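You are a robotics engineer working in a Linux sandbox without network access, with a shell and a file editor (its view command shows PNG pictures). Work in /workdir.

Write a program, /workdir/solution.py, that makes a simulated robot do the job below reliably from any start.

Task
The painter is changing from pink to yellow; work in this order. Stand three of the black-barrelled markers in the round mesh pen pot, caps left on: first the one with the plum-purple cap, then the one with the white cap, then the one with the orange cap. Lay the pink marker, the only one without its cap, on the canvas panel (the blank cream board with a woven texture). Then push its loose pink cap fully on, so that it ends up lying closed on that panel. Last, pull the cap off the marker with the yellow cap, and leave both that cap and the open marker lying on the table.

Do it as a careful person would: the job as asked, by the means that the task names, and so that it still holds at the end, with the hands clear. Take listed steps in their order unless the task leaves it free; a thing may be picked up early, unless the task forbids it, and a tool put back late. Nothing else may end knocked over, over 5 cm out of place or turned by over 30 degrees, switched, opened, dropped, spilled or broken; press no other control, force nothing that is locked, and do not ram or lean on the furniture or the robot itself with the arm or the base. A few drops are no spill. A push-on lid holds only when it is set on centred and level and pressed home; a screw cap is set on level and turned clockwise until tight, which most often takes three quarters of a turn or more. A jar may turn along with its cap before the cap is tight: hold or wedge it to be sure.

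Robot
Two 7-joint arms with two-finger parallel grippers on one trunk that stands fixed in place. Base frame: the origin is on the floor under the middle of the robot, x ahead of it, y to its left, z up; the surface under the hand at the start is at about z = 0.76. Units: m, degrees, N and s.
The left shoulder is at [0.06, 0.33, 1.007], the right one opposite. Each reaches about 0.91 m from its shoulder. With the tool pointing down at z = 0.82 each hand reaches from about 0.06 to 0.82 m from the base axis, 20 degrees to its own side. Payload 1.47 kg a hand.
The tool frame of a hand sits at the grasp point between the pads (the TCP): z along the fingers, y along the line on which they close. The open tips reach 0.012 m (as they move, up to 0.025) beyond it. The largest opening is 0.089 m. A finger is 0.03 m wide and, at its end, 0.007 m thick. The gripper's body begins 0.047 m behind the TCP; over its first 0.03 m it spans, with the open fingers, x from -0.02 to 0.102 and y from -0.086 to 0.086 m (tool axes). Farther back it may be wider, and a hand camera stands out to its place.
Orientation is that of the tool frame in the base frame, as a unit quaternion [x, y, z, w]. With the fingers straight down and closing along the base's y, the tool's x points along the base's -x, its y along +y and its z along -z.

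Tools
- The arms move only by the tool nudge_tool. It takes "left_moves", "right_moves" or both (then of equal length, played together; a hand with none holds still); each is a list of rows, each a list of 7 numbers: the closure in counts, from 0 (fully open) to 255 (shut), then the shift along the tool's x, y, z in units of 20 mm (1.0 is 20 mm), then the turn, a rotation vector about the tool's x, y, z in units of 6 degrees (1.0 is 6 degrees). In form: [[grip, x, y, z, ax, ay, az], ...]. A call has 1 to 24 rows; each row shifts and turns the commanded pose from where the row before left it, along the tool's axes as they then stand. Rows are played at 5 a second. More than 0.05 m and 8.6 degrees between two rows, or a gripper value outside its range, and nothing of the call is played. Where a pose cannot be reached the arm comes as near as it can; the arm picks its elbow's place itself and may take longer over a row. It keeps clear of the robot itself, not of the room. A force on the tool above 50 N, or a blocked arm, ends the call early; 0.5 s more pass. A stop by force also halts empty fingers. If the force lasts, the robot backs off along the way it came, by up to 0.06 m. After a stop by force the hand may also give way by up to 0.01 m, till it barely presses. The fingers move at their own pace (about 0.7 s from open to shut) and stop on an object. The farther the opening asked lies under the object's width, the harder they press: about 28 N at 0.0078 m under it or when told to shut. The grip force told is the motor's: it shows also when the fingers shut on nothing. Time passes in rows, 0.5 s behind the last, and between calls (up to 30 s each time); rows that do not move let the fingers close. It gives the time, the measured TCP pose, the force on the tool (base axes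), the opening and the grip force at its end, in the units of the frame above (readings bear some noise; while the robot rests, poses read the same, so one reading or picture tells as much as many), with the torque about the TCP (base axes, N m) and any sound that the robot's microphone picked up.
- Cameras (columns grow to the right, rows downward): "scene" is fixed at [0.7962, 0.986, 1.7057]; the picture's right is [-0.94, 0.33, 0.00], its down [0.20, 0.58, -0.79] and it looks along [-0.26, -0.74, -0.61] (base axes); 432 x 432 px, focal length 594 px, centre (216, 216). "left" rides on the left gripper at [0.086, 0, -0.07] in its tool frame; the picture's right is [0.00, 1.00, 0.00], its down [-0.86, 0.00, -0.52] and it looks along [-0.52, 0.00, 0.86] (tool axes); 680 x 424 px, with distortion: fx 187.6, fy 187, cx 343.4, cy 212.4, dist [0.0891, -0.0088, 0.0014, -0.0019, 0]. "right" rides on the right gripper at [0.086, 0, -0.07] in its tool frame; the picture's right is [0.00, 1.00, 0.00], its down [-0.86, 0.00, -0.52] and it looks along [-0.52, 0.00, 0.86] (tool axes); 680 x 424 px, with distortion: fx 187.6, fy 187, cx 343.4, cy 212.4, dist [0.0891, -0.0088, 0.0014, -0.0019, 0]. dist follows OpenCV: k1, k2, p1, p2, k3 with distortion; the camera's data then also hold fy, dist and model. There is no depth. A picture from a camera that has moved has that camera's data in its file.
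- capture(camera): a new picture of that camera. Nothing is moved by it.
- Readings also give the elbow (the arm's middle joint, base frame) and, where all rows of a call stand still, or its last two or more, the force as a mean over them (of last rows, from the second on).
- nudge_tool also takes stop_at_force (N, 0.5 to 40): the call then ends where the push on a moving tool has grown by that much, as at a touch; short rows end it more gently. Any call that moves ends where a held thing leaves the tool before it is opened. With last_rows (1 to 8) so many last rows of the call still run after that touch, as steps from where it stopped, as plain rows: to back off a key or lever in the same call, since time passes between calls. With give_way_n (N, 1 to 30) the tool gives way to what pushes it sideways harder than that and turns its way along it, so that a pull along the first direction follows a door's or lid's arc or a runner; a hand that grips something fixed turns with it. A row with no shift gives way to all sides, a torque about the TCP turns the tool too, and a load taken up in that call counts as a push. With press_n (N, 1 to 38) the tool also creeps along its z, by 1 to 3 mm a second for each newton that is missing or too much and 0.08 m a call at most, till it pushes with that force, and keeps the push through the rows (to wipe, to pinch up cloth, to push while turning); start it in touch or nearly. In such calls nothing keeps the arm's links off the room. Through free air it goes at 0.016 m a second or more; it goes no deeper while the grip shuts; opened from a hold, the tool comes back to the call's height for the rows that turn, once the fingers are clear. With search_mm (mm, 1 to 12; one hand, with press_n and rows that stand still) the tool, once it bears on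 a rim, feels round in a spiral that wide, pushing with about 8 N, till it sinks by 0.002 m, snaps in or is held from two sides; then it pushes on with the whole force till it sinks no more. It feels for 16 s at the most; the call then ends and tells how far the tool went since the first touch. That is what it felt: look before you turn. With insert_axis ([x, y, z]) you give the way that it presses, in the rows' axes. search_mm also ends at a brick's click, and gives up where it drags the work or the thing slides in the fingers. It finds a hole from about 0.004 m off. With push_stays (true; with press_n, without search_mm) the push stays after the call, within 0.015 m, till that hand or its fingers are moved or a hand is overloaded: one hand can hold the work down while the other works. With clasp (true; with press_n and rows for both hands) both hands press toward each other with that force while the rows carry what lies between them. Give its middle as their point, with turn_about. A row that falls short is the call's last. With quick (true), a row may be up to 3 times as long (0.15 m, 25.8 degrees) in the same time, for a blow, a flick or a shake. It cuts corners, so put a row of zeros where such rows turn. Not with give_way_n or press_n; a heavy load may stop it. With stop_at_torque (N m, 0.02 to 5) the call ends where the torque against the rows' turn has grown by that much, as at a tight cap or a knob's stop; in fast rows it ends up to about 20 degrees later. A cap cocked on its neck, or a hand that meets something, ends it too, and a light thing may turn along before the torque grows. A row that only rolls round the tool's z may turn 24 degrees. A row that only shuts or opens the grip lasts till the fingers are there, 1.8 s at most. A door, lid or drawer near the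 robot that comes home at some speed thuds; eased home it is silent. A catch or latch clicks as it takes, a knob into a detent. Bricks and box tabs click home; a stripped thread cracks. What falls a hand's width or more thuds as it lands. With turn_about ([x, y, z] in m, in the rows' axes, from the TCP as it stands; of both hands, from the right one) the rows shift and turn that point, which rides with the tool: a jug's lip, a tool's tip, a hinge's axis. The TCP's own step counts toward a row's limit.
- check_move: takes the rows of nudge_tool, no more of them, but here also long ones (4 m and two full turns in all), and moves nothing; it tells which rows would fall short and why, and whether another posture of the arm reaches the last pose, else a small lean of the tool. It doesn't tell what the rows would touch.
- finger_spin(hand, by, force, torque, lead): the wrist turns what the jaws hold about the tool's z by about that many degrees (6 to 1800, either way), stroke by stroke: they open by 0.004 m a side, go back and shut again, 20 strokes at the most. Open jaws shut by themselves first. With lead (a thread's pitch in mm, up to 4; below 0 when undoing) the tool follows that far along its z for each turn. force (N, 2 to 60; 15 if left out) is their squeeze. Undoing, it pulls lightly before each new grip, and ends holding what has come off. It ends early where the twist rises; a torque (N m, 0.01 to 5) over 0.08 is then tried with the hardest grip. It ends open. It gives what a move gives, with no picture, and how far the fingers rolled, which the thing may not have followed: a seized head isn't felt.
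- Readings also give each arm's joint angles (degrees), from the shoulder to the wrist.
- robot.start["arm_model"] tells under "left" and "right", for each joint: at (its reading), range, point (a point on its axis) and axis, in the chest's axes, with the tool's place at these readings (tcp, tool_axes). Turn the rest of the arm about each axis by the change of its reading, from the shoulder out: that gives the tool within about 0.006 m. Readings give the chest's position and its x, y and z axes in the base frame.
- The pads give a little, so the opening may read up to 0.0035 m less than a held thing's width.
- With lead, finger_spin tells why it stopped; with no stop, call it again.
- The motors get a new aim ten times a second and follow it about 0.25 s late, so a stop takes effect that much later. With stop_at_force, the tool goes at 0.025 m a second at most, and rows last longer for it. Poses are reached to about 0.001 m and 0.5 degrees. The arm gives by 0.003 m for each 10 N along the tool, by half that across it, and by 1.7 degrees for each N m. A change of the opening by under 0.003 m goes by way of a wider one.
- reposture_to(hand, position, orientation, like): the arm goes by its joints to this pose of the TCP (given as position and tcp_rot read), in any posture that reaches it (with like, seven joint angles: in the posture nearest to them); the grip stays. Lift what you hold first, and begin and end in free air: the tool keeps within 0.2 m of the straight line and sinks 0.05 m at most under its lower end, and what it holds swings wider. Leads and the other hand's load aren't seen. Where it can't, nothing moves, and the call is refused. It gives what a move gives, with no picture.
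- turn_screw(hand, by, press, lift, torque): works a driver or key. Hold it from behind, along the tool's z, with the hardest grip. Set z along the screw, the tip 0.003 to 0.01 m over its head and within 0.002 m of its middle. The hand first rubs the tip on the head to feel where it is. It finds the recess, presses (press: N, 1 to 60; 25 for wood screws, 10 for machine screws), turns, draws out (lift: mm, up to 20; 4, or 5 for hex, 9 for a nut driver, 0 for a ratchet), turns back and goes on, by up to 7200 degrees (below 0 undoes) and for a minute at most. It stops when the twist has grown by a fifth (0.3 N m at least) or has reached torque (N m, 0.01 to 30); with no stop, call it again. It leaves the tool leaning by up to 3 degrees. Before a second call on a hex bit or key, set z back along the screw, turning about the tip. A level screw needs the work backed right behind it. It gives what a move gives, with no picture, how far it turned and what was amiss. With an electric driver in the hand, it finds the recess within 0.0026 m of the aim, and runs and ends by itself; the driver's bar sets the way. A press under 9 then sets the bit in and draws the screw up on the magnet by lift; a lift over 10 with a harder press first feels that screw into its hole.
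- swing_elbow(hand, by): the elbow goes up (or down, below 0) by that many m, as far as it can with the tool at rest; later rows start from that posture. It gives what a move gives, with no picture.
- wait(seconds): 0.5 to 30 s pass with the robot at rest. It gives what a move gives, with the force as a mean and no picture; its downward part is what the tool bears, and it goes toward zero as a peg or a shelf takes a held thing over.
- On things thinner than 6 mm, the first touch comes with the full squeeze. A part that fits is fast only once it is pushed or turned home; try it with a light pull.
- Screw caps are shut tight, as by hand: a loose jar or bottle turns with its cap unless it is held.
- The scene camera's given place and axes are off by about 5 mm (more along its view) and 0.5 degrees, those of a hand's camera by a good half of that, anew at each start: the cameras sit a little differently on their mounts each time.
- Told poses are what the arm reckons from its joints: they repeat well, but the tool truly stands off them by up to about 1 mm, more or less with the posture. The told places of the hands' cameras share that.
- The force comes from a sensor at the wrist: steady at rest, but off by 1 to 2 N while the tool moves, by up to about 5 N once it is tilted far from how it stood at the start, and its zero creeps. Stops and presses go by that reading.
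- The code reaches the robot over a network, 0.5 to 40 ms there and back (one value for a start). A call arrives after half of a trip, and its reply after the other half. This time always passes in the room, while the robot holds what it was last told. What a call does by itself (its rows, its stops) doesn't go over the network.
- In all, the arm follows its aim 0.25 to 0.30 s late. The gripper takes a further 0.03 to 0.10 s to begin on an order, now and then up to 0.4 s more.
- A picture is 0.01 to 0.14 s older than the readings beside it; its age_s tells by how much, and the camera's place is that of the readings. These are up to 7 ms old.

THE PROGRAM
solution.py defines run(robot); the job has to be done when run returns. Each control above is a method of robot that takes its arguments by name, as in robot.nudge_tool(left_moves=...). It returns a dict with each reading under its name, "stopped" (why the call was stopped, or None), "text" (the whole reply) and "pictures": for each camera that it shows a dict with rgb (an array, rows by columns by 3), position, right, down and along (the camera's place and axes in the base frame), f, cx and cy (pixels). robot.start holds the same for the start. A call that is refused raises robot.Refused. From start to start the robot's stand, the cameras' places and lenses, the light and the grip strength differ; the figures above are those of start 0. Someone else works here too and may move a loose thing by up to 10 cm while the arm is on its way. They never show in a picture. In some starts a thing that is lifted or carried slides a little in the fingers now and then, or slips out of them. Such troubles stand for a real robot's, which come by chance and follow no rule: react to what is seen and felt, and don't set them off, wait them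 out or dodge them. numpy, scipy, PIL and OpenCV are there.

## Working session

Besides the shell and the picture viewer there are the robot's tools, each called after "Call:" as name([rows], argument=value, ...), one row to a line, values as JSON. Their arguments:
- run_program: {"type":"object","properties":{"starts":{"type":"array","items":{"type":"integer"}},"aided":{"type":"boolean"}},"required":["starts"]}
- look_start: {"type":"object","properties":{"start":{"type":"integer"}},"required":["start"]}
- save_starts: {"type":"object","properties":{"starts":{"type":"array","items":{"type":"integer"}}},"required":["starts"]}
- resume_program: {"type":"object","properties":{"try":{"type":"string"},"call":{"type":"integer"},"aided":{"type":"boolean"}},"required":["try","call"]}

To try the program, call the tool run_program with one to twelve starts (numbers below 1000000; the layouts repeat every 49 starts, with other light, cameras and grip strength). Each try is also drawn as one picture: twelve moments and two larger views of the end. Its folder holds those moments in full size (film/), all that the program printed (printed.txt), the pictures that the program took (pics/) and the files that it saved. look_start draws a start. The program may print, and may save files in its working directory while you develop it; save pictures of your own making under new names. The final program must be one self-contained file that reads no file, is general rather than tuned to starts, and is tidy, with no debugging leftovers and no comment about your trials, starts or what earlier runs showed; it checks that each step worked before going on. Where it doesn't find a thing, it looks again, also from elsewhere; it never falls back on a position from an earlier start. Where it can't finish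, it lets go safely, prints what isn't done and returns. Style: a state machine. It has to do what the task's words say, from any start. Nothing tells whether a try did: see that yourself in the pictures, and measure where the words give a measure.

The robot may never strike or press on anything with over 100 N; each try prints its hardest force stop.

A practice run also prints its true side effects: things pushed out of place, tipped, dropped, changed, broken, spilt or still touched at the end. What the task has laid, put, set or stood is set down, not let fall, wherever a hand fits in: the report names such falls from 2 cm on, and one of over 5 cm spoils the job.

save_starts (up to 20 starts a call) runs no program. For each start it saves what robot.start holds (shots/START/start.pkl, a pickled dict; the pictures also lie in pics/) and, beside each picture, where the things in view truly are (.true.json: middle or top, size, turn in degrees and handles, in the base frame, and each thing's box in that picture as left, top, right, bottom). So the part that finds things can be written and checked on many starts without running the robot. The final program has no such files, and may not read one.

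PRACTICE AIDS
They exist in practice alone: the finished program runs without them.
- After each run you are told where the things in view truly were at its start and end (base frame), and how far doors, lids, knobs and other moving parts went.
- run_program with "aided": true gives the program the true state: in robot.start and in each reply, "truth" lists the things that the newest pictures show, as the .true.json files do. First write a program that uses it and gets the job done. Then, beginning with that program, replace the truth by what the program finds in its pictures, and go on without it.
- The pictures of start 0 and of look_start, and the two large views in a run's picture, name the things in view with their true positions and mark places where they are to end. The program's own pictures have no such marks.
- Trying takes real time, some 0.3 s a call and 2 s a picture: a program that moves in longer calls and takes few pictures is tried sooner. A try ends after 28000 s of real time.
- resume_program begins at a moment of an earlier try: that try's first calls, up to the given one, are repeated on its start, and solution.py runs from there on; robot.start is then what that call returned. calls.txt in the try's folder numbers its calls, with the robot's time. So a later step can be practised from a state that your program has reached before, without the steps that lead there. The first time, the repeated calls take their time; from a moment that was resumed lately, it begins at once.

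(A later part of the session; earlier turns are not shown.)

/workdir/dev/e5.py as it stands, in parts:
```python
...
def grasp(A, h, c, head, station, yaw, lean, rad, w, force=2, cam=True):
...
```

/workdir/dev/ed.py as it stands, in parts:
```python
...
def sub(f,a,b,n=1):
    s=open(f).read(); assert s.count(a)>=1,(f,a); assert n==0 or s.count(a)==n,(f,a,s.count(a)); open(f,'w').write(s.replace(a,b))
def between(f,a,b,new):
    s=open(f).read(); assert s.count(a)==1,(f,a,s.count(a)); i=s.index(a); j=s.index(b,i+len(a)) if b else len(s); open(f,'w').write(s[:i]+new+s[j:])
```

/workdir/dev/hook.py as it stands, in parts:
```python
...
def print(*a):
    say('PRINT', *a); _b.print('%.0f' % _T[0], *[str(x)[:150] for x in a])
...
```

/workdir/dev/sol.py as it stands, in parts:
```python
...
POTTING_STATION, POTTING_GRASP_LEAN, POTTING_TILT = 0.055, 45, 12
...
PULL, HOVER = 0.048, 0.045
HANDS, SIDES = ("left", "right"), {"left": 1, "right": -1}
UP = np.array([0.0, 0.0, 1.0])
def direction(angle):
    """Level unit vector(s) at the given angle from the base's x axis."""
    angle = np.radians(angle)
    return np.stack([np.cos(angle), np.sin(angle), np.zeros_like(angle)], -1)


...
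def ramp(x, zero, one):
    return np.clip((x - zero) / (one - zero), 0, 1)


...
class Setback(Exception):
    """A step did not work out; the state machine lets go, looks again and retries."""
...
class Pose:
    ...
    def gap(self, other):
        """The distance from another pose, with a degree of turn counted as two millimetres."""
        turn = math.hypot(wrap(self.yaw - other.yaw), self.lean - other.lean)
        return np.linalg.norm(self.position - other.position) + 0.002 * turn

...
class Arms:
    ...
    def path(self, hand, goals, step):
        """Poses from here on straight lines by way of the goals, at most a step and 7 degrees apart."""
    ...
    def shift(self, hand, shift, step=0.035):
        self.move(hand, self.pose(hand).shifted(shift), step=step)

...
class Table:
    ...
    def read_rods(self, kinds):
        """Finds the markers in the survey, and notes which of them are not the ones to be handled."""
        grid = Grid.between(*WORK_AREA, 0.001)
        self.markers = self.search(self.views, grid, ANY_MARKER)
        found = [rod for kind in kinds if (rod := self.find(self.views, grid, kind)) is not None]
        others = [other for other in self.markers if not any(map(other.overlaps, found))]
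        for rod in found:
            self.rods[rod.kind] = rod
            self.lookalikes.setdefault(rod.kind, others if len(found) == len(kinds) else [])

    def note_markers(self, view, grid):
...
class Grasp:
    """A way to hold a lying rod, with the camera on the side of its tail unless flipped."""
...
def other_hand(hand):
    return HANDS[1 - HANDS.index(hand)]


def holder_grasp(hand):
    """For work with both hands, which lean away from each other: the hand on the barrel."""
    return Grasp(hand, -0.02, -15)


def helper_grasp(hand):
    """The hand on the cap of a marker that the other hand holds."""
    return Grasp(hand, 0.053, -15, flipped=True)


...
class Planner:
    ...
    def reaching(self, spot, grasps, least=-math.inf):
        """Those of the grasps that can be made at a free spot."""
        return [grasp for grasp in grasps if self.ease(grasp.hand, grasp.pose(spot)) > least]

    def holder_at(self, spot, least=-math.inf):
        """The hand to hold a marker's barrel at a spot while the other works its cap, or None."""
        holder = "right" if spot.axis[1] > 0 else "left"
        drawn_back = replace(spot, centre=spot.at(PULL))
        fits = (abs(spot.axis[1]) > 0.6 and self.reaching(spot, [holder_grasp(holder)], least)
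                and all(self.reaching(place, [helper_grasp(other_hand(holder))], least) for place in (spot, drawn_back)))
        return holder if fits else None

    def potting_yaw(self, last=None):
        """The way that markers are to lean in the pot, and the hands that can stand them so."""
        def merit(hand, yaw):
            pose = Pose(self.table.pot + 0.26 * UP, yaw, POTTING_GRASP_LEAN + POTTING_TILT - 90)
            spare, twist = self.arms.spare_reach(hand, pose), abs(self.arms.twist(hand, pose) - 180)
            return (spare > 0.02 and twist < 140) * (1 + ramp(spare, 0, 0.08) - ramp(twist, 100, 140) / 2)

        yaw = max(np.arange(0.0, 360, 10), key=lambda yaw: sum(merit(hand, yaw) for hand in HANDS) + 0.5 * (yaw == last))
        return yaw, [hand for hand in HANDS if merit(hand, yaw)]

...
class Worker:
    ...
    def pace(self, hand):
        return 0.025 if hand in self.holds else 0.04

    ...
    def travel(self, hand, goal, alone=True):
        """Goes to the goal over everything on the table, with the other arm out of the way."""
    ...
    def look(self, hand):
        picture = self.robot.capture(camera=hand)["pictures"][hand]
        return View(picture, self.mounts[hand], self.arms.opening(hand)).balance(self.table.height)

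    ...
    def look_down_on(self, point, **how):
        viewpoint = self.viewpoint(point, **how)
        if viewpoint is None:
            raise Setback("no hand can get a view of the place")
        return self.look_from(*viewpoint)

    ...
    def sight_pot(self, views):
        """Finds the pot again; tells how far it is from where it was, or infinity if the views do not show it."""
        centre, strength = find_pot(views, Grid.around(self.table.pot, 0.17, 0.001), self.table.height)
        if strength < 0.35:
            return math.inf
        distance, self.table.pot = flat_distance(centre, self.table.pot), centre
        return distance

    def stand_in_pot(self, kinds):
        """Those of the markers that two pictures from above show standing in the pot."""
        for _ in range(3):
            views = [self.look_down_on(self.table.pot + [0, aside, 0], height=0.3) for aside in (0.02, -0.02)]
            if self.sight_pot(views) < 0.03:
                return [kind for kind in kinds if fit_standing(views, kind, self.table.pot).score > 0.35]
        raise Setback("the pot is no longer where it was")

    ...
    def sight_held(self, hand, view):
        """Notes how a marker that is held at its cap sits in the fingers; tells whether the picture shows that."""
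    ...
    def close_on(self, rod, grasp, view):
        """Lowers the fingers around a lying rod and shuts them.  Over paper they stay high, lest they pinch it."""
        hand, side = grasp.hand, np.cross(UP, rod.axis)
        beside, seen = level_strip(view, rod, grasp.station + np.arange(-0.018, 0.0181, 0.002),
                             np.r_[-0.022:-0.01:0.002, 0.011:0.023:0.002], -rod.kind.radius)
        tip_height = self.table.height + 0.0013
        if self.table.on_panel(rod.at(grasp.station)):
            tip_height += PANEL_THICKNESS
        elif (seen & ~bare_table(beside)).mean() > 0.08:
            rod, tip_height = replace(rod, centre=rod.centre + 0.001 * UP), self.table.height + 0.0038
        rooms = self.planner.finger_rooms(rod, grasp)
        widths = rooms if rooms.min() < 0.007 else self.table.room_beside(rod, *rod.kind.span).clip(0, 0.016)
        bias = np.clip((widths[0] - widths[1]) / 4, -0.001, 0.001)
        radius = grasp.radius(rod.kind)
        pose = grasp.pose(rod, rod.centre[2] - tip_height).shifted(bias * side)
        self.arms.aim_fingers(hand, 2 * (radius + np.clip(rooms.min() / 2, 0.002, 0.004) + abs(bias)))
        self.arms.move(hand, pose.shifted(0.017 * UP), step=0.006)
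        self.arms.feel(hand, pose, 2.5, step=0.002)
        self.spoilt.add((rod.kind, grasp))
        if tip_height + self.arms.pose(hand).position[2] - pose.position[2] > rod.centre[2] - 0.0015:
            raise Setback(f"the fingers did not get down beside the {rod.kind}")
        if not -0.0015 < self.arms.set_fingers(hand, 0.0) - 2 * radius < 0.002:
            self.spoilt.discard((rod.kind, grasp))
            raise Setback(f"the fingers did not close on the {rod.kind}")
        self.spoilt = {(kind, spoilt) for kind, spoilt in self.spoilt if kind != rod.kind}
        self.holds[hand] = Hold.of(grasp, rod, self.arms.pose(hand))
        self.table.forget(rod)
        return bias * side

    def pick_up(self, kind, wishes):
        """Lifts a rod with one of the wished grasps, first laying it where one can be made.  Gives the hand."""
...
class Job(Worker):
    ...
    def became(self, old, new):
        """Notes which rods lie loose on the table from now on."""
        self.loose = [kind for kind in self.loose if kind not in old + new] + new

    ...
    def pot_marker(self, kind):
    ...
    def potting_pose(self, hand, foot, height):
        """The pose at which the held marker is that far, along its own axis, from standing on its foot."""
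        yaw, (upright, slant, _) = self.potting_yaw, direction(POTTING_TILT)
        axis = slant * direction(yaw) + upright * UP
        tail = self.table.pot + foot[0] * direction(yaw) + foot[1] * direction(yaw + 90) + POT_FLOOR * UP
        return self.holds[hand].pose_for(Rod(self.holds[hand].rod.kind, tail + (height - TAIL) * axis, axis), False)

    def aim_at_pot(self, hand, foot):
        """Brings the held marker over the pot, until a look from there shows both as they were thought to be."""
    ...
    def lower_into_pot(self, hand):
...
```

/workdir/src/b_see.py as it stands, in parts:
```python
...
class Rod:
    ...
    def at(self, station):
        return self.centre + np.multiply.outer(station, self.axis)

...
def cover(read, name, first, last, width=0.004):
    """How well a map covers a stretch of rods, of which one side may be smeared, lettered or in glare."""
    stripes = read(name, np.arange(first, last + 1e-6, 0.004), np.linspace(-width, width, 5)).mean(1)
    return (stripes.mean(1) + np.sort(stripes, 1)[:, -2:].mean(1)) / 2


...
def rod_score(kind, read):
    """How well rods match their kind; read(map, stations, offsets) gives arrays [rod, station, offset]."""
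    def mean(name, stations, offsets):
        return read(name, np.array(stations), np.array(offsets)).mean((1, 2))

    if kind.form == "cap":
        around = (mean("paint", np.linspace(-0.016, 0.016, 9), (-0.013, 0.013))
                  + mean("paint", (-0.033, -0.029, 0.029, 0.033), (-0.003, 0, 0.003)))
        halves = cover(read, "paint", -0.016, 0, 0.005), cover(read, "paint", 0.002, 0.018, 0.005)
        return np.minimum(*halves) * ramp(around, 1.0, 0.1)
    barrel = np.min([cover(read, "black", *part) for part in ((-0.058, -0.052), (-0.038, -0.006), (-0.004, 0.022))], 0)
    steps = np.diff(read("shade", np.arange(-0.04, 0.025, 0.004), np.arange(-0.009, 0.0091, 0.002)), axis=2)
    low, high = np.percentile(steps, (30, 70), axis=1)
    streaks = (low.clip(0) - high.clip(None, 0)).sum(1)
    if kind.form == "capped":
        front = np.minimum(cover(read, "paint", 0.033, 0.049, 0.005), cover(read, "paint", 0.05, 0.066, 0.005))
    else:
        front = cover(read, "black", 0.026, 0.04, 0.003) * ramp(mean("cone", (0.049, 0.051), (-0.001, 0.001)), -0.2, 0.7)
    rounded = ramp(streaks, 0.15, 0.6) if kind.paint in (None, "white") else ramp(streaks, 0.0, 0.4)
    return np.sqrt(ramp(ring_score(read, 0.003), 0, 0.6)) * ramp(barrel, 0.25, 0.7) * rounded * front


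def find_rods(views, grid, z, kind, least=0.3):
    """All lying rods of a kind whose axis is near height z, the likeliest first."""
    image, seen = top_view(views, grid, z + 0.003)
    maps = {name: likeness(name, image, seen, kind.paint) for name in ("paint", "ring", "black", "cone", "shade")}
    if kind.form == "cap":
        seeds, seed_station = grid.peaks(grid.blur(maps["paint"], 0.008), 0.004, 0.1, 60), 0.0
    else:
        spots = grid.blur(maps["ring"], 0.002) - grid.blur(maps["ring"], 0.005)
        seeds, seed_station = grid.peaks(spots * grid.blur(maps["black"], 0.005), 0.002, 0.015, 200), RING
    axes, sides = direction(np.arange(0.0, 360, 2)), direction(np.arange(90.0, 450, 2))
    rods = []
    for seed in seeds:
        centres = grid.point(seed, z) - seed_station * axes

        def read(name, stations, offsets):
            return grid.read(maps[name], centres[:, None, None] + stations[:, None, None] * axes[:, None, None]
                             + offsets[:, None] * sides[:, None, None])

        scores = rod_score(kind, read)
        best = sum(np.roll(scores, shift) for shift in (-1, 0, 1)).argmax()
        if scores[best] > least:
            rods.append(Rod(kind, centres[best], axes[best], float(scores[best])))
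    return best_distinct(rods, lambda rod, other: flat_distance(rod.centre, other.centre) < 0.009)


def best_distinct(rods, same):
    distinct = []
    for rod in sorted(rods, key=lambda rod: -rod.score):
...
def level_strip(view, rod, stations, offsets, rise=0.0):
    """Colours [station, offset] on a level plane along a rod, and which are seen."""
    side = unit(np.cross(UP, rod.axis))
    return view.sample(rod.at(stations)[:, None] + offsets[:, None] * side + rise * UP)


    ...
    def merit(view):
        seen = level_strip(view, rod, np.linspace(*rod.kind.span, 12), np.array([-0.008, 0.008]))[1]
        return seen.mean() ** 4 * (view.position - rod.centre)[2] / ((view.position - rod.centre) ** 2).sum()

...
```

```bash
cd /workdir; cat src/f_job.py
```

```text
# ---------------------------------------------------------- the state machine

class State(Enum):
    PREPARE = "survey the table"
    POT_PLUM = "stand the plum marker in the pot"
    POT_WHITE = "stand the white marker in the pot"
    POT_ORANGE = "stand the orange marker in the pot"
    LAY_PINK = "lay the pink marker on the panel"
    CAP_PINK = "push the pink cap on"
    LEAVE_PINK = "leave the pink marker closed on the panel"
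    FETCH_YELLOW = "bring the yellow marker within reach of both hands"
    UNCAP_YELLOW = "pull the yellow cap off"
    LEAVE_YELLOW = "leave the yellow marker and its cap on the table"
    INSPECT = "check that everything still holds"
    DONE = "done"


POTTED = {State.POT_PLUM: PLUM, State.POT_WHITE: WHITE, State.POT_ORANGE: ORANGE}
# Where the markers' feet go in the pot: towards the side that they lean to, and across it.
FEET = [(-0.008, 0.0), (-0.012, 0.014), (-0.012, -0.014), (-0.022, 0.0), (0.002, 0.0)]
MOST_TRIES = 8


class Job(Worker):
    """Each state does one step and checks it.  After a setback the hands let go, look again and retry it."""

    def __init__(self, robot):
        super().__init__(robot)
        self.finished = set()
        self.carried_to_pot, self.released_in_pot = set(), set()
        self.potting_yaw = None
        self.actions = {
            State.PREPARE: self.calibrate_cameras, State.LAY_PINK: self.lay_pink, State.CAP_PINK: self.cap_pink,
            State.LEAVE_PINK: self.leave_pink, State.FETCH_YELLOW: self.fetch_yellow,
            State.UNCAP_YELLOW: self.uncap_yellow, State.LEAVE_YELLOW: self.leave_yellow, State.INSPECT: self.inspect,
            **{state: partial(self.pot_marker, kind) for state, kind in POTTED.items()}}

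    def run(self):
        state, tries, upset = State.PREPARE, Counter(), False
        while state is not State.DONE and tries[state] < MOST_TRIES:
            tries[state] += 1
            try:
                if upset:
                    self.let_go()
                upset = False
                redo = self.actions[state]()
            except (Setback, self.robot.Refused) as trouble:
                print(f"Setback ({state.value}): {trouble}")
                upset = True
                continue
            self.finished = (self.finished | {state}) - ({state, redo} if redo else set())
            state = next(state for state in State if state not in self.finished)
        self.clear_hands()
        undone = [state.value for state in State if state not in self.finished and state is not State.DONE]
        print(f"Not done: {'; '.join(undone)}." if undone else "The job is done.")

    def clear_hands(self):
        steps = [self.let_go] * (2 * bool(self.holds)) + [partial(self.park, hand) for hand in HANDS]
        for step in steps:
            try:
                step()
            except (Setback, self.robot.Refused) as trouble:
                print(f"Setback (clear the hands): {trouble}")

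    def became(self, old, new):
        """Notes which rods lie loose on the table from now on."""
        self.loose = [kind for kind in self.loose if kind not in old + new] + new

    # The states.  Each returns None when its step is done, or an earlier state that has to be done again.

    def pot_marker(self, kind):
        try:
            while kind not in self.carried_to_pot or not self.stand_in_pot([kind]):
                self.potting_yaw, hands = self.planner.potting_yaw(self.potting_yaw)
                hand = self.pick_up(kind, [Grasp(hand, POTTING_STATION, POTTING_GRASP_LEAN) for hand in hands])
                self.carried_to_pot.add(kind)
                self.released_in_pot.discard(kind)
                self.lower_into_pot(hand)
                self.released_in_pot.add(kind)
        except Lost:
            if kind not in self.released_in_pot:
                raise
        self.table.rods.pop(kind, None)
        self.became([kind], [])

    def potting_pose(self, hand, foot, height):
        """The pose at which the held marker is that far, along its own axis, from standing on its foot."""
        yaw, (upright, slant, _) = self.potting_yaw, direction(POTTING_TILT)
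        axis = slant * direction(yaw) + upright * UP
        tail = self.table.pot + foot[0] * direction(yaw) + foot[1] * direction(yaw + 90) + POT_FLOOR * UP
        return self.holds[hand].pose_for(Rod(self.holds[hand].rod.kind, tail + (height - TAIL) * axis, axis), False)

    def aim_at_pot(self, hand, foot):
        """Brings the held marker over the pot, until a look from there shows both as they were thought to be."""
        for _ in range(6):
            over = self.potting_pose(hand, foot, 0.14)
            self.travel(hand, over)
            view = self.look(hand)
            moved = self.sight_pot([view])
            if moved == math.inf:
                self.arms.shift(hand, 0.02 * UP - 0.1 * direction(self.potting_yaw), step=self.pace(hand))
                if self.sight_pot([self.look(hand)]) == math.inf:
                    self.sight_pot([self.look_down_on(self.table.pot, height=0.36)])
            elif not self.sight_held(hand, view):
                raise Setback(f"the {self.holds[hand].rod.kind} is not seen in the fingers")
            elif self.potting_pose(hand, foot, 0.14).gap(over) < 0.015:
                return
        raise Setback("the pot is no longer where it was")

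    def lower_into_pot(self, hand):
        kind, count = self.holds[hand].rod.kind, len(self.released_in_pot)
        for foot in FEET[count:] + FEET[:count]:
            self.aim_at_pot(hand, foot)
            over, inside, near, home, beyond = (self.potting_pose(hand, foot, height)
                                                for height in (0.135, 0.08, 0.008, 0.0, -0.012))
            self.arms.move(hand, over, step=0.01)
            if not self.arms.feel(hand, inside, 2.5, step=0.005) and self.sight_pot([self.look(hand)]) < 0.008:
                if not self.arms.feel(hand, near, 2.5, step=0.005):
                    self.arms.feel(hand, beyond, 1.5)
            self.check_hold(hand)
            if self.arms.pose(hand).position[2] < home.position[2] + 0.015:
                del self.holds[hand]
                self.arms.set_fingers(hand, 0.021)
                self.arms.shift(hand, -0.06 * home.axes[:, 2] + 0.01 * UP, step=0.01)
                return
            self.arms.move(hand, over, step=0.015)
        raise Setback(f"the {kind} found no way down into the pot")

    def lay_pink(self):
        self.lay_on_panel(OPEN_PINK, self.planner.holder_at)
        if not self.lies_on_panel(OPEN_PINK):
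            raise Setback("the pink marker does not lie on the panel")

    def lay_on_panel(self, kind, suits):
        def spot_for(grasps):
            for spot in filter(suits, self.table.panel_spots(kind)):
                if self.planner.reaching(spot, grasps):
                    return spot
            raise Setback("the hands have no room over the panel")

        grasps = [grasp for grasp in all_grasps(kind) if abs(grasp.lean) < 25]
        hand = self.pick_up(kind, self.planner.reaching(spot_for(grasps), grasps))
        self.look_at_panel()
        self.put_down(hand, spot_for([self.holds[hand].grasp]))

    def lies_on_panel(self, kind):
        self.known(kind)
        rod = self.sight(self.look_at_panel(), kind) or self.look_for(kind)
        return all(self.table.on_panel(rod.at(0.4 * end), 0.008) for end in kind.span)

    def hold_barrel(self, kind, hand):
        """Takes a marker where it lies and raises its front a little, with its tail left on the ground."""
        grasp, rod, view = self.hover(kind, [holder_grasp(hand)], anyhow=False)
        self.close_on(rod, grasp, view)
        rod = self.holds[hand].rod_at(self.arms.pose(hand))
        axis = unit(rod.axis + 0.035 * UP)
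        self.arms.move(hand, self.holds[hand].pose_for(Rod(kind, rod.at(TAIL) - TAIL * axis, axis)), step=0.001)
        return self.holds[hand].rod_at(self.arms.pose(hand))

    def cap_pink(self):
        marker = self.known(OPEN_PINK)
        holder = self.planner.holder_at(marker)
        if holder is None or not self.table.on_panel(marker.centre, 0.02):
            return State.LAY_PINK
        helper = self.pick_up(PINK_CAP, [Grasp(other_hand(holder), -0.003, -15)])
        marker = self.hold_barrel(OPEN_PINK, holder)
        home = self.holds[helper].pose_for(Rod(PINK_CAP, marker.at(MOUTH + CAP_LENGTH / 2), -marker.axis))
        ready = home.shifted(0.044 * marker.axis)
        self.travel(helper, ready.shifted(0.012 * UP), alone=False)
        self.arms.move(helper, ready, step=0.004)
        self.arms.heard = ""
        for force, beyond in ((10, 0.009), (20, 0.018)):
            self.arms.feel(helper, home.shifted(-beyond * marker.axis), force, step=0.002)
            if "snap" in self.arms.heard:
                break
        else:
            self.arms.move(helper, ready, step=0.004)
            raise Setback("the pink cap did not snap on")
        self.became([OPEN_PINK, PINK_CAP], [PINK])
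        self.holds[holder].rod.kind = PINK
        del self.holds[helper]

    def leave_pink(self):
        if self.holds:
            self.let_go()
        if not self.lies_on_panel(PINK):
            self.lay_on_panel(PINK, lambda spot: True)
            if not self.lies_on_panel(PINK):
                raise Setback("the pink marker does not lie on the panel")

    def fetch_yellow(self):
        rod, grasps = self.known(YELLOW), [grasp for grasp in all_grasps(YELLOW) if abs(grasp.lean) < 35]
        spot = self.free_spot(YELLOW, rod.centre, rod.heading, lambda spot: self.planner.holder_at(spot, 0.9), PULL)
        self.put_down(self.pick_up(YELLOW, self.planner.reaching(spot, grasps)), spot)

    def uncap_yellow(self):
        holder = self.planner.holder_at(self.known(YELLOW))
        if holder is None:
            return State.FETCH_YELLOW
        helper, marker = other_hand(holder), self.hold_barrel(YELLOW, holder)
        grasp = helper_grasp(helper)
        level = self.table.lying(YELLOW, marker.centre, marker.heading)
        pose = Hold.of(grasp, level, grasp.pose(level, depth=0.007)).pose_for(marker)
        self.arms.aim_fingers(helper, 0.026)
        self.travel(helper, pose.shifted(0.02 * UP), alone=False)
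        self.arms.feel(helper, pose, 3, step=0.002)
        if not 0.0128 < self.arms.set_fingers(helper, 0.0) < 0.0165 or self.arms.opening(holder) < 0.008:
            raise Setback("the fingers did not close on the yellow cap")
        cap = Rod(YELLOW_CAP, marker.at(MOUTH + CAP_LENGTH / 2), -marker.axis)
        hold = Hold.of(replace(grasp, flipped=False), cap, self.arms.pose(helper))
        self.arms.heard = ""
        try:
            self.arms.shift(helper, (PULL + 0.004) * marker.axis, step=0.004)
        finally:
            if "pop" in self.arms.heard:
                self.became([YELLOW], [OPEN_YELLOW, YELLOW_CAP])
                self.holds[holder].rod.kind, self.holds[helper] = OPEN_YELLOW, hold
                self.finished.add(State.UNCAP_YELLOW)
        if YELLOW in self.loose:
            raise Setback("the yellow cap did not come off")

    def leave_yellow(self):
        if self.holds:
            self.let_go()
        for kind in (OPEN_YELLOW, YELLOW_CAP):
            self.look_for(kind)

    def inspect(self):
        if not self.lies_on_panel(PINK):
            return State.LEAVE_PINK
        standing = self.stand_in_pot(list(POTTED.values()))
        for state, kind in POTTED.items():
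            if kind not in standing:
                view = self.look_down_on(self.table.pot)
                rod = self.table.find([view], Grid.around(self.table.pot, 0.25, 0.001), kind)
                if rod is not None and flat_distance(rod.centre, self.table.pot) > POT_RADIUS:
                    self.table.rods[kind] = rod
                    self.released_in_pot.discard(kind)
                    self.became([], [kind])
                    return state
        return None


def run(robot):
    Job(robot).run()
```

```bash
cd /workdir; sed -n 262,290p src/b_see.py; cat dev/ed.py dev/mk.py; cat dev/t15.py; ls runs | tail
```

```text
    """How well a map covers a stretch of rods, of which one side may be smeared, lettered or in glare."""
    stripes = read(name, np.arange(first, last + 1e-6, 0.004), np.linspace(-width, width, 5)).mean(1)
    return (stripes.mean(1) + np.sort(stripes, 1)[:, -2:].mean(1)) / 2


def ring_score(read, slack):
    """How clearly markers show their ring between two black stretches, within the slack of its place."""
    stations, across = RING + np.arange(-slack, slack + 1e-6, 0.001), np.array([-0.0035, 0, 0.0035])
    band = np.median(read("ring", stations, across), axis=2)
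    beside = np.minimum(*(np.median(read("black", stations + shift, across), axis=2) for shift in (-0.006, 0.006)))
    return (band * beside).max(1)


def rod_score(kind, read):
    """How well rods match their kind; read(map, stations, offsets) gives arrays [rod, station, offset]."""
    def mean(name, stations, offsets):
        return read(name, np.array(stations), np.array(offsets)).mean((1, 2))

    if kind.form == "cap":
        around = (mean("paint", np.linspace(-0.016, 0.016, 9), (-0.013, 0.013))
                  + mean("paint", (-0.033, -0.029, 0.029, 0.033), (-0.003, 0, 0.003)))
        halves = cover(read, "paint", -0.016, 0, 0.005), cover(read, "paint", 0.002, 0.018, 0.005)
        return np.minimum(*halves) * ramp(around, 1.0, 0.1)
    barrel = np.min([cover(read, "black", *part) for part in ((-0.058, -0.052), (-0.038, -0.006), (-0.004, 0.022))], 0)
    steps = np.diff(read("shade", np.arange(-0.04, 0.025, 0.004), np.arange(-0.009, 0.0091, 0.002)), axis=2)
    low, high = np.percentile(steps, (30, 70), axis=1)
    streaks = (low.clip(0) - high.clip(None, 0)).sum(1)
    if kind.form == "capped":
        front = np.minimum(cover(read, "paint", 0.033, 0.049, 0.005), cover(read, "paint", 0.05, 0.066, 0.005))
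import os; os.chdir('/workdir')
H,B,C,P,E,J=['src/'+n for n in ('a_head.py','b_see.py','c_move.py','d_plan.py','e_hands.py','f_job.py')]
def sub(f,a,b,n=1):
    s=open(f).read(); assert s.count(a)>=1,(f,a); assert n==0 or s.count(a)==n,(f,a,s.count(a)); open(f,'w').write(s.replace(a,b))
def between(f,a,b,new):
    s=open(f).read(); assert s.count(a)==1,(f,a,s.count(a)); i=s.index(a); j=s.index(b,i+len(a)) if b else len(s); open(f,'w').write(s[:i]+new+s[j:])
import glob,sys
src=''.join(open(f).read() for f in sorted(glob.glob('/workdir/src/[a-z]_*.py')))
open('/workdir/dev/sol.py','w').write(src)
open('/workdir/solution.py','w').write(src+('' if 'final' in sys.argv else open('/workdir/dev/hook.py').read()))
from ds import *
rng=np.random.default_rng(0); tiles=[]
for run in sys.argv[1:]:
  for v in cached(run):
    if not .01<v.opening<.016: continue
    p=np.array(v.reading[v.hand+'_position']); A=Rotation.from_quat(v.reading[v.hand+'_tcp_rot']).as_matrix()
    for paint in ('plum','white','orange','yellow','pink'):
        m=v.truth.get(paint+' paint marker')
        if not m or np.linalg.norm(m['centre']-p)>.085 or m['centre'][2]<.79: continue
        t=true_rod(v,paint)
        if t is None:
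            a=np.cross(A[:,1],UP); a=unit(a)*np.sign(unit(a)[1]); t=Rod(Kind(paint,'open' if paint=='pink' else 'capped'),np.array(m['centre']),a)
        t=replace(t,centre=t.centre-A[:,1]*((t.centre-p)@A[:,1]),axis=unit(t.axis-A[:,1]*(t.axis@A[:,1])))
        st=(p+A[:,2]*.018-t.centre)@t.axis; s=''
        for sl,tp in ((0,0),(.008,0),(0,12),(-.006,-15)):
            ax=direction(float(tp))@np.array([t.axis,np.cross(A[:,1],t.axis),A[:,1]])
            r=fit_held(v,Rod(t.kind,t.at(st)+(sl-st)*ax,ax),st-sl,A[:,1])
            s+=' | %.2f %5.1f %5.1f'%(r.score,(r.at(st)-t.at(st))@t.axis*1e3,np.degrees(np.arcsin(np.cross(t.axis,r.axis)@A[:,1])))
        print(len(tiles),run[4:],v.n,paint,'st %.0f'%(st*1e3),s)
        im=(v.rgb[60:424,290:400].clip(0,1)**.8*255).astype(np.uint8)[...,::-1].copy(); cv2.putText(im,'%d'%len(tiles),(0,10),0,.4,(0,255,0))
        for q in (TAIL,RING,MOUTH,CAP_END):
            u=v.project(t.at(q))-[290,60]; cv2.circle(im,(int(u[0])+22,int(u[1])),2,(0,255,0),-1)
        tiles.append(cv2.resize(im,None,fx=.8,fy=.8))
tiles=(tiles+[tiles[0]*0]*26)[:26]
cv2.imwrite('/tmp/m.png',np.vstack([np.hstack(tiles[:13]),np.hstack(tiles[13:])]))
007_start25
008_start2
009_start2
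010_start2
010_start3
010_start4
011_start0
011_start1
011_start2
011_start3
```

```bash
cd /workdir/dev; cat > /tmp/e1.py <<'EOF'
import sys; sys.path.insert(0,'/workdir/dev')
from ed import *
between(J,'    def pot_marker(self, kind):','    def potting_pose','''    def pot_marker(self, kind):
        if kind not in self.carried_to_pot or not self.stand_in_pot([kind]):
            self.potting_yaw, hands = self.planner.potting_yaw(self.potting_yaw)
            try:
                hand = self.pick_up(kind, [Grasp(hand, POTTING_STATION, POTTING_GRASP_LEAN) for hand in hands])
            except Lost:
                if kind not in self.released_in_pot:
                    raise
                print(f"The {kind} went into the pot and is nowhere else to be seen.")
            else:
                self.carried_to_pot.add(kind)
                self.released_in_pot.discard(kind)
                self.lower_into_pot(hand)
                self.released_in_pot.add(kind)
                if not self.stand_in_pot([kind]):
                    raise Setback(f"the {kind} is not seen standing in the pot")
        self.table.rods.pop(kind, None)
        self.became([kind], [])

''')
between(J,'    def aim_at_pot(self, hand, foot):','    def lower_into_pot','''    def aim_at_pot(self, hand, foot):
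        """Brings the held marker over the pot, until a look from there shows both as they were thought to be."""
        for looked_aside in range(6):
            over = self.potting_pose(hand, foot, 0.14)
            self.travel(hand, over)
            view = self.look(hand)
            marker_seen = self.sight_held(hand, view) or looked_aside
            if self.sight_pot([view]) == math.inf or not marker_seen:
                self.arms.shift(hand, 0.02 * UP - 0.1 * direction(self.potting_yaw), step=self.pace(hand))
                view = self.look(hand)
                self.sight_held(hand, view)
                if self.sight_pot([view]) == math.inf:
                    self.sight_pot([self.look_down_on(self.table.pot, height=0.36)])
            elif self.potting_pose(hand, foot, 0.14).gap(over) < 0.015:
                return
        raise Setback("the pot is no longer where it was")

''')
sub(P,'''        for rod in found:
            self.rods[rod.kind] = rod
            self.lookalikes.setdefault(rod.kind, others if len(found) == len(kinds) else [])
''','''        self.rods.update({rod.kind: rod for rod in found})
        if len(found) == len(kinds):
            self.lookalikes = {kind: others for kind in kinds} | self.lookalikes
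''')
sub(B,'''        front = cover(read, "black", 0.026, 0.04, 0.003) * ramp(mean("cone", (0.049, 0.051), (-0.001, 0.001)), -0.2, 0.7)
''','''        cone = mean("cone", (0.049, 0.051), (-0.001, 0.001))
        front = cover(read, "black", 0.026, 0.04, 0.003) * ramp(cone, -0.2, 0.7)
''')
sub(B,'''    return best



def bare_table''','''    return best


def bare_table''')
sub(P,'''        drawn_back = replace(spot, centre=spot.at(PULL))
        fits = (abs(spot.axis[1]) > 0.6 and self.reaching(spot, [holder_grasp(holder)], least)
                and all(self.reaching(place, [helper_grasp(other_hand(holder))], least) for place in (spot, drawn_back)))
''','''        on_barrel, on_cap = [holder_grasp(holder)], [helper_grasp(other_hand(holder))]
        fits = (abs(spot.axis[1]) > 0.6 and self.reaching(spot, on_barrel, least) and self.reaching(spot, on_cap, least)
                and self.reaching(replace(spot, centre=spot.at(PULL)), on_cap, least))
''')
sub(P,'''        yaw = max(np.arange(0.0, 360, 10), key=lambda yaw: sum(merit(hand, yaw) for hand in HANDS) + 0.5 * (yaw == last))
''','''        yaw = max(np.arange(0.0, 360, 10), key=lambda yaw: sum(merit(hand, yaw) for hand in HANDS) + (yaw == last) / 2)
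''')
sub(E,'''        beside, seen = level_strip(view, rod, grasp.station + np.arange(-0.018, 0.0181, 0.002),
                             np.r_''','''        beside, seen = level_strip(view, rod, grasp.station + np.arange(-0.018, 0.0181, 0.002),
                                   np.r_''')
EOF
python3 /tmp/e1.py && cd /workdir && python3 dev/mk.py && python3 -c "import solution" && awk 'length>120{print FILENAME": "FNR}' src/*.py; rm -f log.txt
```

```text
(no output)
```

Call:
run_program(starts=[5,6,7,8], aided=true)

```text
start 5: the program ran to its end; ended at 1129 s after 596 calls; force stops 0; side effects: none; picture: runs/012_start5/film.png
truly, at the start (base frame, m): plum paint marker middle [0.644, 0.112, 0.767], turned -125.0 degrees; pen pot middle [0.48, -0.1, 0.809], turned -90.0 degrees; white paint marker middle [0.658, 0.099, 0.768], turned -155.0 degrees; orange paint marker middle [0.748, -0.144, 0.767], turned -123.0 degrees; pink paint marker middle [0.706, -0.039, 0.766], turned -110.0 degrees; small canvas panel middle [0.43, 0.15, 0.762], turned -90.0 degrees; yellow paint marker middle [0.743, -0.094, 0.767], turned -123.0 degrees; painting table top [0.72, 0.05, 0.76], turned -90.0 degrees; paper test strip middle [0.662, -0.131, 0.761], its own corners [[0.649, -0.052, 0.76], [0.654, -0.21, 0.76], [0.676, -0.21, 0.76], [0.67, -0.052, 0.76]], 100% lying open; daisy sketch card middle [0.59, -0.335, 0.762], its own corners [[0.541, -0.294, 0.76], [0.534, -0.367, 0.76], [0.639, -0.376, 0.76], [0.645, -0.303, 0.76]], 100% lying open
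truly, at the end (base frame, m): plum paint marker middle [0.472, -0.112, 0.823], turned 44.0 degrees; pen pot middle [0.48, -0.1, 0.809], turned -90.0 degrees; white paint marker middle [0.487, -0.116, 0.823], turned 74.0 degrees; orange paint marker middle [0.462, -0.103, 0.823], turned 76.0 degrees; pink paint marker middle [0.442, 0.103, 0.77], turned -90.0 degrees; small canvas panel middle [0.433, 0.141, 0.762], turned -91.0 degrees; yellow paint marker middle [0.743, -0.094, 0.767], turned -123.0 degrees; painting table top [0.72, 0.05, 0.76], turned -90.0 degrees; title card middle [0.575, -0.525, 0.762], its own corners [[0.535, -0.463, 0.76], [0.539, -0.59, 0.76], [0.615, -0.587, 0.76], [0.611, -0.46, 0.76]], 100% lying open; eraser middle [0.6, -0.42, 0.766], turned -164.0 degrees; blank watercolour card middle [0.6, 0.385, 0.761], its own corners [[0.545, 0.418, 0.76], [0.55, 0.344, 0.76], [0.655, 0.352, 0.76], [0.65, 0.425, 0.76]], 100% lying open; daisy sketch card middle [0.59, -0.335, 0.762], its own corners [[0.541, -0.294, 0.76], [0.534, -0.367, 0.76], [0.639, -0.376, 0.76], [0.645, -0.303, 0.76]], 100% lying open; pink marker cap middle [0.439, 0.212, 0.771], turned 0.0 degrees; white marker cap middle [0.477, -0.132, 0.868], turned 74.0 degrees; plum marker cap middle [0.463, -0.128, 0.868], turned 44.0 degrees; orange marker cap middle [0.453, -0.119, 0.868], turned 76.0 degrees
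501 Setback (push the pink cap on): the pink cap did not snap on
607 Setback (push the pink cap on): the pink cap did not snap on
676 Setback (push the pink cap on): the pink cap did not snap on
747 Setback (push the pink cap on): the pink cap did not snap on
928 Setback (push the pink cap on): the pink cap did not snap on
1011 Setback (push the pink cap on): the pink cap did not snap on
1098 Setback (push the pink cap on): the pink cap did not snap on
1129 Not done: push the pink cap on; leave the pink marker closed on the panel; bring the yellow marker within reach of both hands; pull the yellow cap off

start 6: the program ran to its end; ended at 563 s after 271 calls; force stops 0; side effects: none; picture: runs/012_start6/film.png
truly, at the start (base frame, m): plum paint marker middle [0.594, 0.163, 0.767], turned -125.0 degrees; pen pot middle [0.43, -0.05, 0.809], turned -90.0 degrees; white paint marker middle [0.608, 0.149, 0.768], turned -155.0 degrees; orange paint marker middle [0.698, -0.094, 0.767], turned -123.0 degrees; pink paint marker middle [0.656, 0.011, 0.766], turned -110.0 degrees; small canvas panel middle [0.38, 0.2, 0.762], turned -90.0 degrees; yellow paint marker middle [0.693, -0.044, 0.767], turned -123.0 degrees; painting table top [0.67, 0.1, 0.76], turned -90.0 degrees; plum marker cap middle [0.613, 0.207, 0.769], turned -126.0 degrees; white marker cap middle [0.625, 0.194, 0.769], turned -155.0 degrees
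truly, at the end (base frame, m): plum paint marker middle [0.423, -0.062, 0.823], turned 18.0 degrees; pen pot middle [0.43, -0.05, 0.809], turned -90.0 degrees; white paint marker middle [0.437, -0.062, 0.822], turned 41.0 degrees; orange paint marker middle [0.411, -0.053, 0.824], turned 82.0 degrees; pink paint marker middle [0.381, 0.196, 0.771], turned -14.0 degrees; small canvas panel middle [0.38, 0.199, 0.762], turned -90.0 degrees; yellow paint marker middle [0.403, -0.363, 0.766], turned -106.0 degrees; painting table top [0.67, 0.1, 0.76], turned -90.0 degrees; title card middle [0.525, -0.475, 0.762], its own corners [[0.485, -0.413, 0.76], [0.489, -0.54, 0.76], [0.565, -0.537, 0.76], [0.561, -0.41, 0.76]], 100% lying open; blank watercolour card middle [0.55, 0.435, 0.761], its own corners [[0.495, 0.468, 0.76], [0.5, 0.395, 0.76], [0.605, 0.402, 0.76], [0.6, 0.476, 0.76]], 100% lying open; eraser middle [0.55, -0.37, 0.766], turned -164.0 degrees; yellow marker cap middle [0.429, -0.266, 0.767], turned -17.0 degrees; pink marker cap middle [0.382, 0.244, 0.772], turned -93.0 degrees; ink pad middle [0.56, -0.625, 0.768], turned -90.0 degrees; daisy sketch card middle [0.54, -0.285, 0.762], its own corners [[0.491, -0.244, 0.76], [0.484, -0.317, 0.76], [0.589, -0.326, 0.76], [0.595, -0.253, 0.76]], 100% lying open; drawing pencil middle [0.64, -0.43, 0.764], turned -78.0 degrees
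563 The job is done.

start 7: the program ran to its end; ended at 628 s after 292 calls; force stops 0; side effects: none; picture: runs/012_start7/film.png
truly, at the start (base frame, m): plum paint marker middle [0.594, 0.112, 0.767], turned -125.0 degrees; pen pot middle [0.43, -0.1, 0.809], turned -90.0 degrees; white paint marker middle [0.608, 0.099, 0.768], turned -155.0 degrees; orange paint marker middle [0.698, -0.144, 0.767], turned -123.0 degrees; pink paint marker middle [0.656, -0.039, 0.766], turned -110.0 degrees; small canvas panel middle [0.38, 0.15, 0.762], turned -90.0 degrees; yellow paint marker middle [0.693, -0.094, 0.767], turned -123.0 degrees; painting table top [0.67, 0.05, 0.76], turned -90.0 degrees; daisy sketch card middle [0.54, -0.335, 0.762], its own corners [[0.491, -0.294, 0.76], [0.484, -0.367, 0.76], [0.589, -0.376, 0.76], [0.595, -0.303, 0.76]], 100% lying open; plum marker cap middle [0.613, 0.157, 0.769], turned -126.0 degrees; paper test strip middle [0.612, -0.131, 0.761], its own corners [[0.599, -0.052, 0.76], [0.604, -0.21, 0.76], [0.626, -0.21, 0.76], [0.62, -0.052, 0.76]], 100% lying open; white marker cap middle [0.625, 0.144, 0.769], turned -155.0 degrees; stained backing sheet middle [0.626, 0.08, 0.76], its own corners [[0.516, 0.185, 0.76], [0.494, 0.005, 0.761], [0.737, -0.025, 0.761], [0.759, 0.155, 0.76]], 100% lying open; eraser middle [0.55, -0.42, 0.766], turned -164.0 degrees; pink marker cap middle [0.628, 0.011, 0.768], turned 147.0 degrees; dark blue marker cap middle [0.642, 0.228, 0.767], turned -37.0 degrees
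truly, at the end (base frame, m): plum paint marker middle [0.421, -0.111, 0.823], turned -16.0 degrees; pen pot middle [0.43, -0.1, 0.809], turned -90.0 degrees; white paint marker middle [0.434, -0.117, 0.824], turned 47.0 degrees; orange paint marker middle [0.412, -0.099, 0.823], turned 48.0 degrees; pink paint marker middle [0.379, 0.145, 0.771], turned -167.0 degrees; small canvas panel middle [0.38, 0.149, 0.762], turned -90.0 degrees; yellow paint marker middle [0.361, -0.399, 0.766], turned -91.0 degrees; painting table top [0.67, 0.05, 0.76], turned -90.0 degrees; yellow marker cap middle [0.364, -0.299, 0.767], turned -3.0 degrees; title card middle [0.525, -0.525, 0.762], its own corners [[0.485, -0.463, 0.76], [0.489, -0.59, 0.76], [0.565, -0.587, 0.76], [0.561, -0.46, 0.76]], 100% lying open; eraser middle [0.55, -0.42, 0.766], turned -164.0 degrees; blank watercolour card middle [0.55, 0.385, 0.761], its own corners [[0.495, 0.418, 0.76], [0.5, 0.344, 0.76], [0.605, 0.352, 0.76], [0.6, 0.425, 0.76]], 100% lying open; daisy sketch card middle [0.54, -0.335, 0.762], its own corners [[0.491, -0.294, 0.76], [0.484, -0.367, 0.76], [0.589, -0.376, 0.76], [0.595, -0.303, 0.76]], 100% lying open; pink marker cap middle [0.379, 0.194, 0.772], turned -88.0 degrees; white marker cap middle [0.424, -0.131, 0.868], turned 47.0 degrees; drawing pencil middle [0.64, -0.48, 0.764], turned -78.0 degrees
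628 The job is done.

start 8: the program ran to its end; ended at 670 s after 336 calls; force stops 0; side effects: none; picture: runs/012_start8/film.png
truly, at the start (base frame, m): plum paint marker middle [0.644, 0.163, 0.767], turned -125.0 degrees; pen pot middle [0.48, -0.05, 0.809], turned -90.0 degrees; white paint marker middle [0.658, 0.149, 0.768], turned -155.0 degrees; orange paint marker middle [0.748, -0.094, 0.767], turned -123.0 degrees; pink paint marker middle [0.706, 0.011, 0.766], turned -110.0 degrees; small canvas panel middle [0.43, 0.2, 0.762], turned -90.0 degrees; yellow paint marker middle [0.743, -0.044, 0.767], turned -123.0 degrees; painting table top [0.72, 0.1, 0.76], turned -90.0 degrees; daisy sketch card middle [0.59, -0.285, 0.762], its own corners [[0.541, -0.244, 0.76], [0.534, -0.317, 0.76], [0.639, -0.326, 0.76], [0.645, -0.253, 0.76]], 100% lying open; paper test strip middle [0.662, -0.081, 0.761], its own corners [[0.649, -0.002, 0.76], [0.654, -0.16, 0.76], [0.676, -0.159, 0.76], [0.67, -0.002, 0.76]], 100% lying open
truly, at the end (base frame, m): plum paint marker middle [0.471, -0.063, 0.824], turned 30.0 degrees; pen pot middle [0.48, -0.05, 0.809], turned -90.0 degrees; white paint marker middle [0.493, -0.061, 0.824], turned 88.0 degrees; orange paint marker middle [0.459, -0.056, 0.825], turned 91.0 degrees; pink paint marker middle [0.427, 0.196, 0.771], turned -174.0 degrees; small canvas panel middle [0.43, 0.199, 0.762], turned -90.0 degrees; yellow paint marker middle [0.44, -0.36, 0.766], turned -76.0 degrees; painting table top [0.72, 0.1, 0.76], turned -90.0 degrees; title card middle [0.575, -0.475, 0.762], its own corners [[0.535, -0.413, 0.76], [0.539, -0.54, 0.76], [0.615, -0.537, 0.76], [0.611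, -0.41, 0.76]], 100% lying open; yellow marker cap middle [0.416, -0.262, 0.767], turned 13.0 degrees; pink marker cap middle [0.427, 0.245, 0.772], turned -90.0 degrees; eraser middle [0.6, -0.37, 0.766], turned -164.0 degrees; ink pad middle [0.61, -0.625, 0.768], turned -90.0 degrees; daisy sketch card middle [0.59, -0.285, 0.762], its own corners [[0.541, -0.244, 0.76], [0.534, -0.317, 0.76], [0.639, -0.326, 0.76], [0.645, -0.253, 0.76]], 100% lying open; drawing pencil middle [0.69, -0.43, 0.764], turned -78.0 degrees; plum marker cap middle [0.467, -0.08, 0.869], turned 30.0 degrees
176 Setback (stand the plum marker in the pot): it found no way there; nothing moved
180 Setback (stand the plum marker in the pot): the left arm fell short
183 Setback (stand the plum marker in the pot): the left arm fell short
186 Setback (stand the plum marker in the pot): the left arm fell short
670 The job is done.
```

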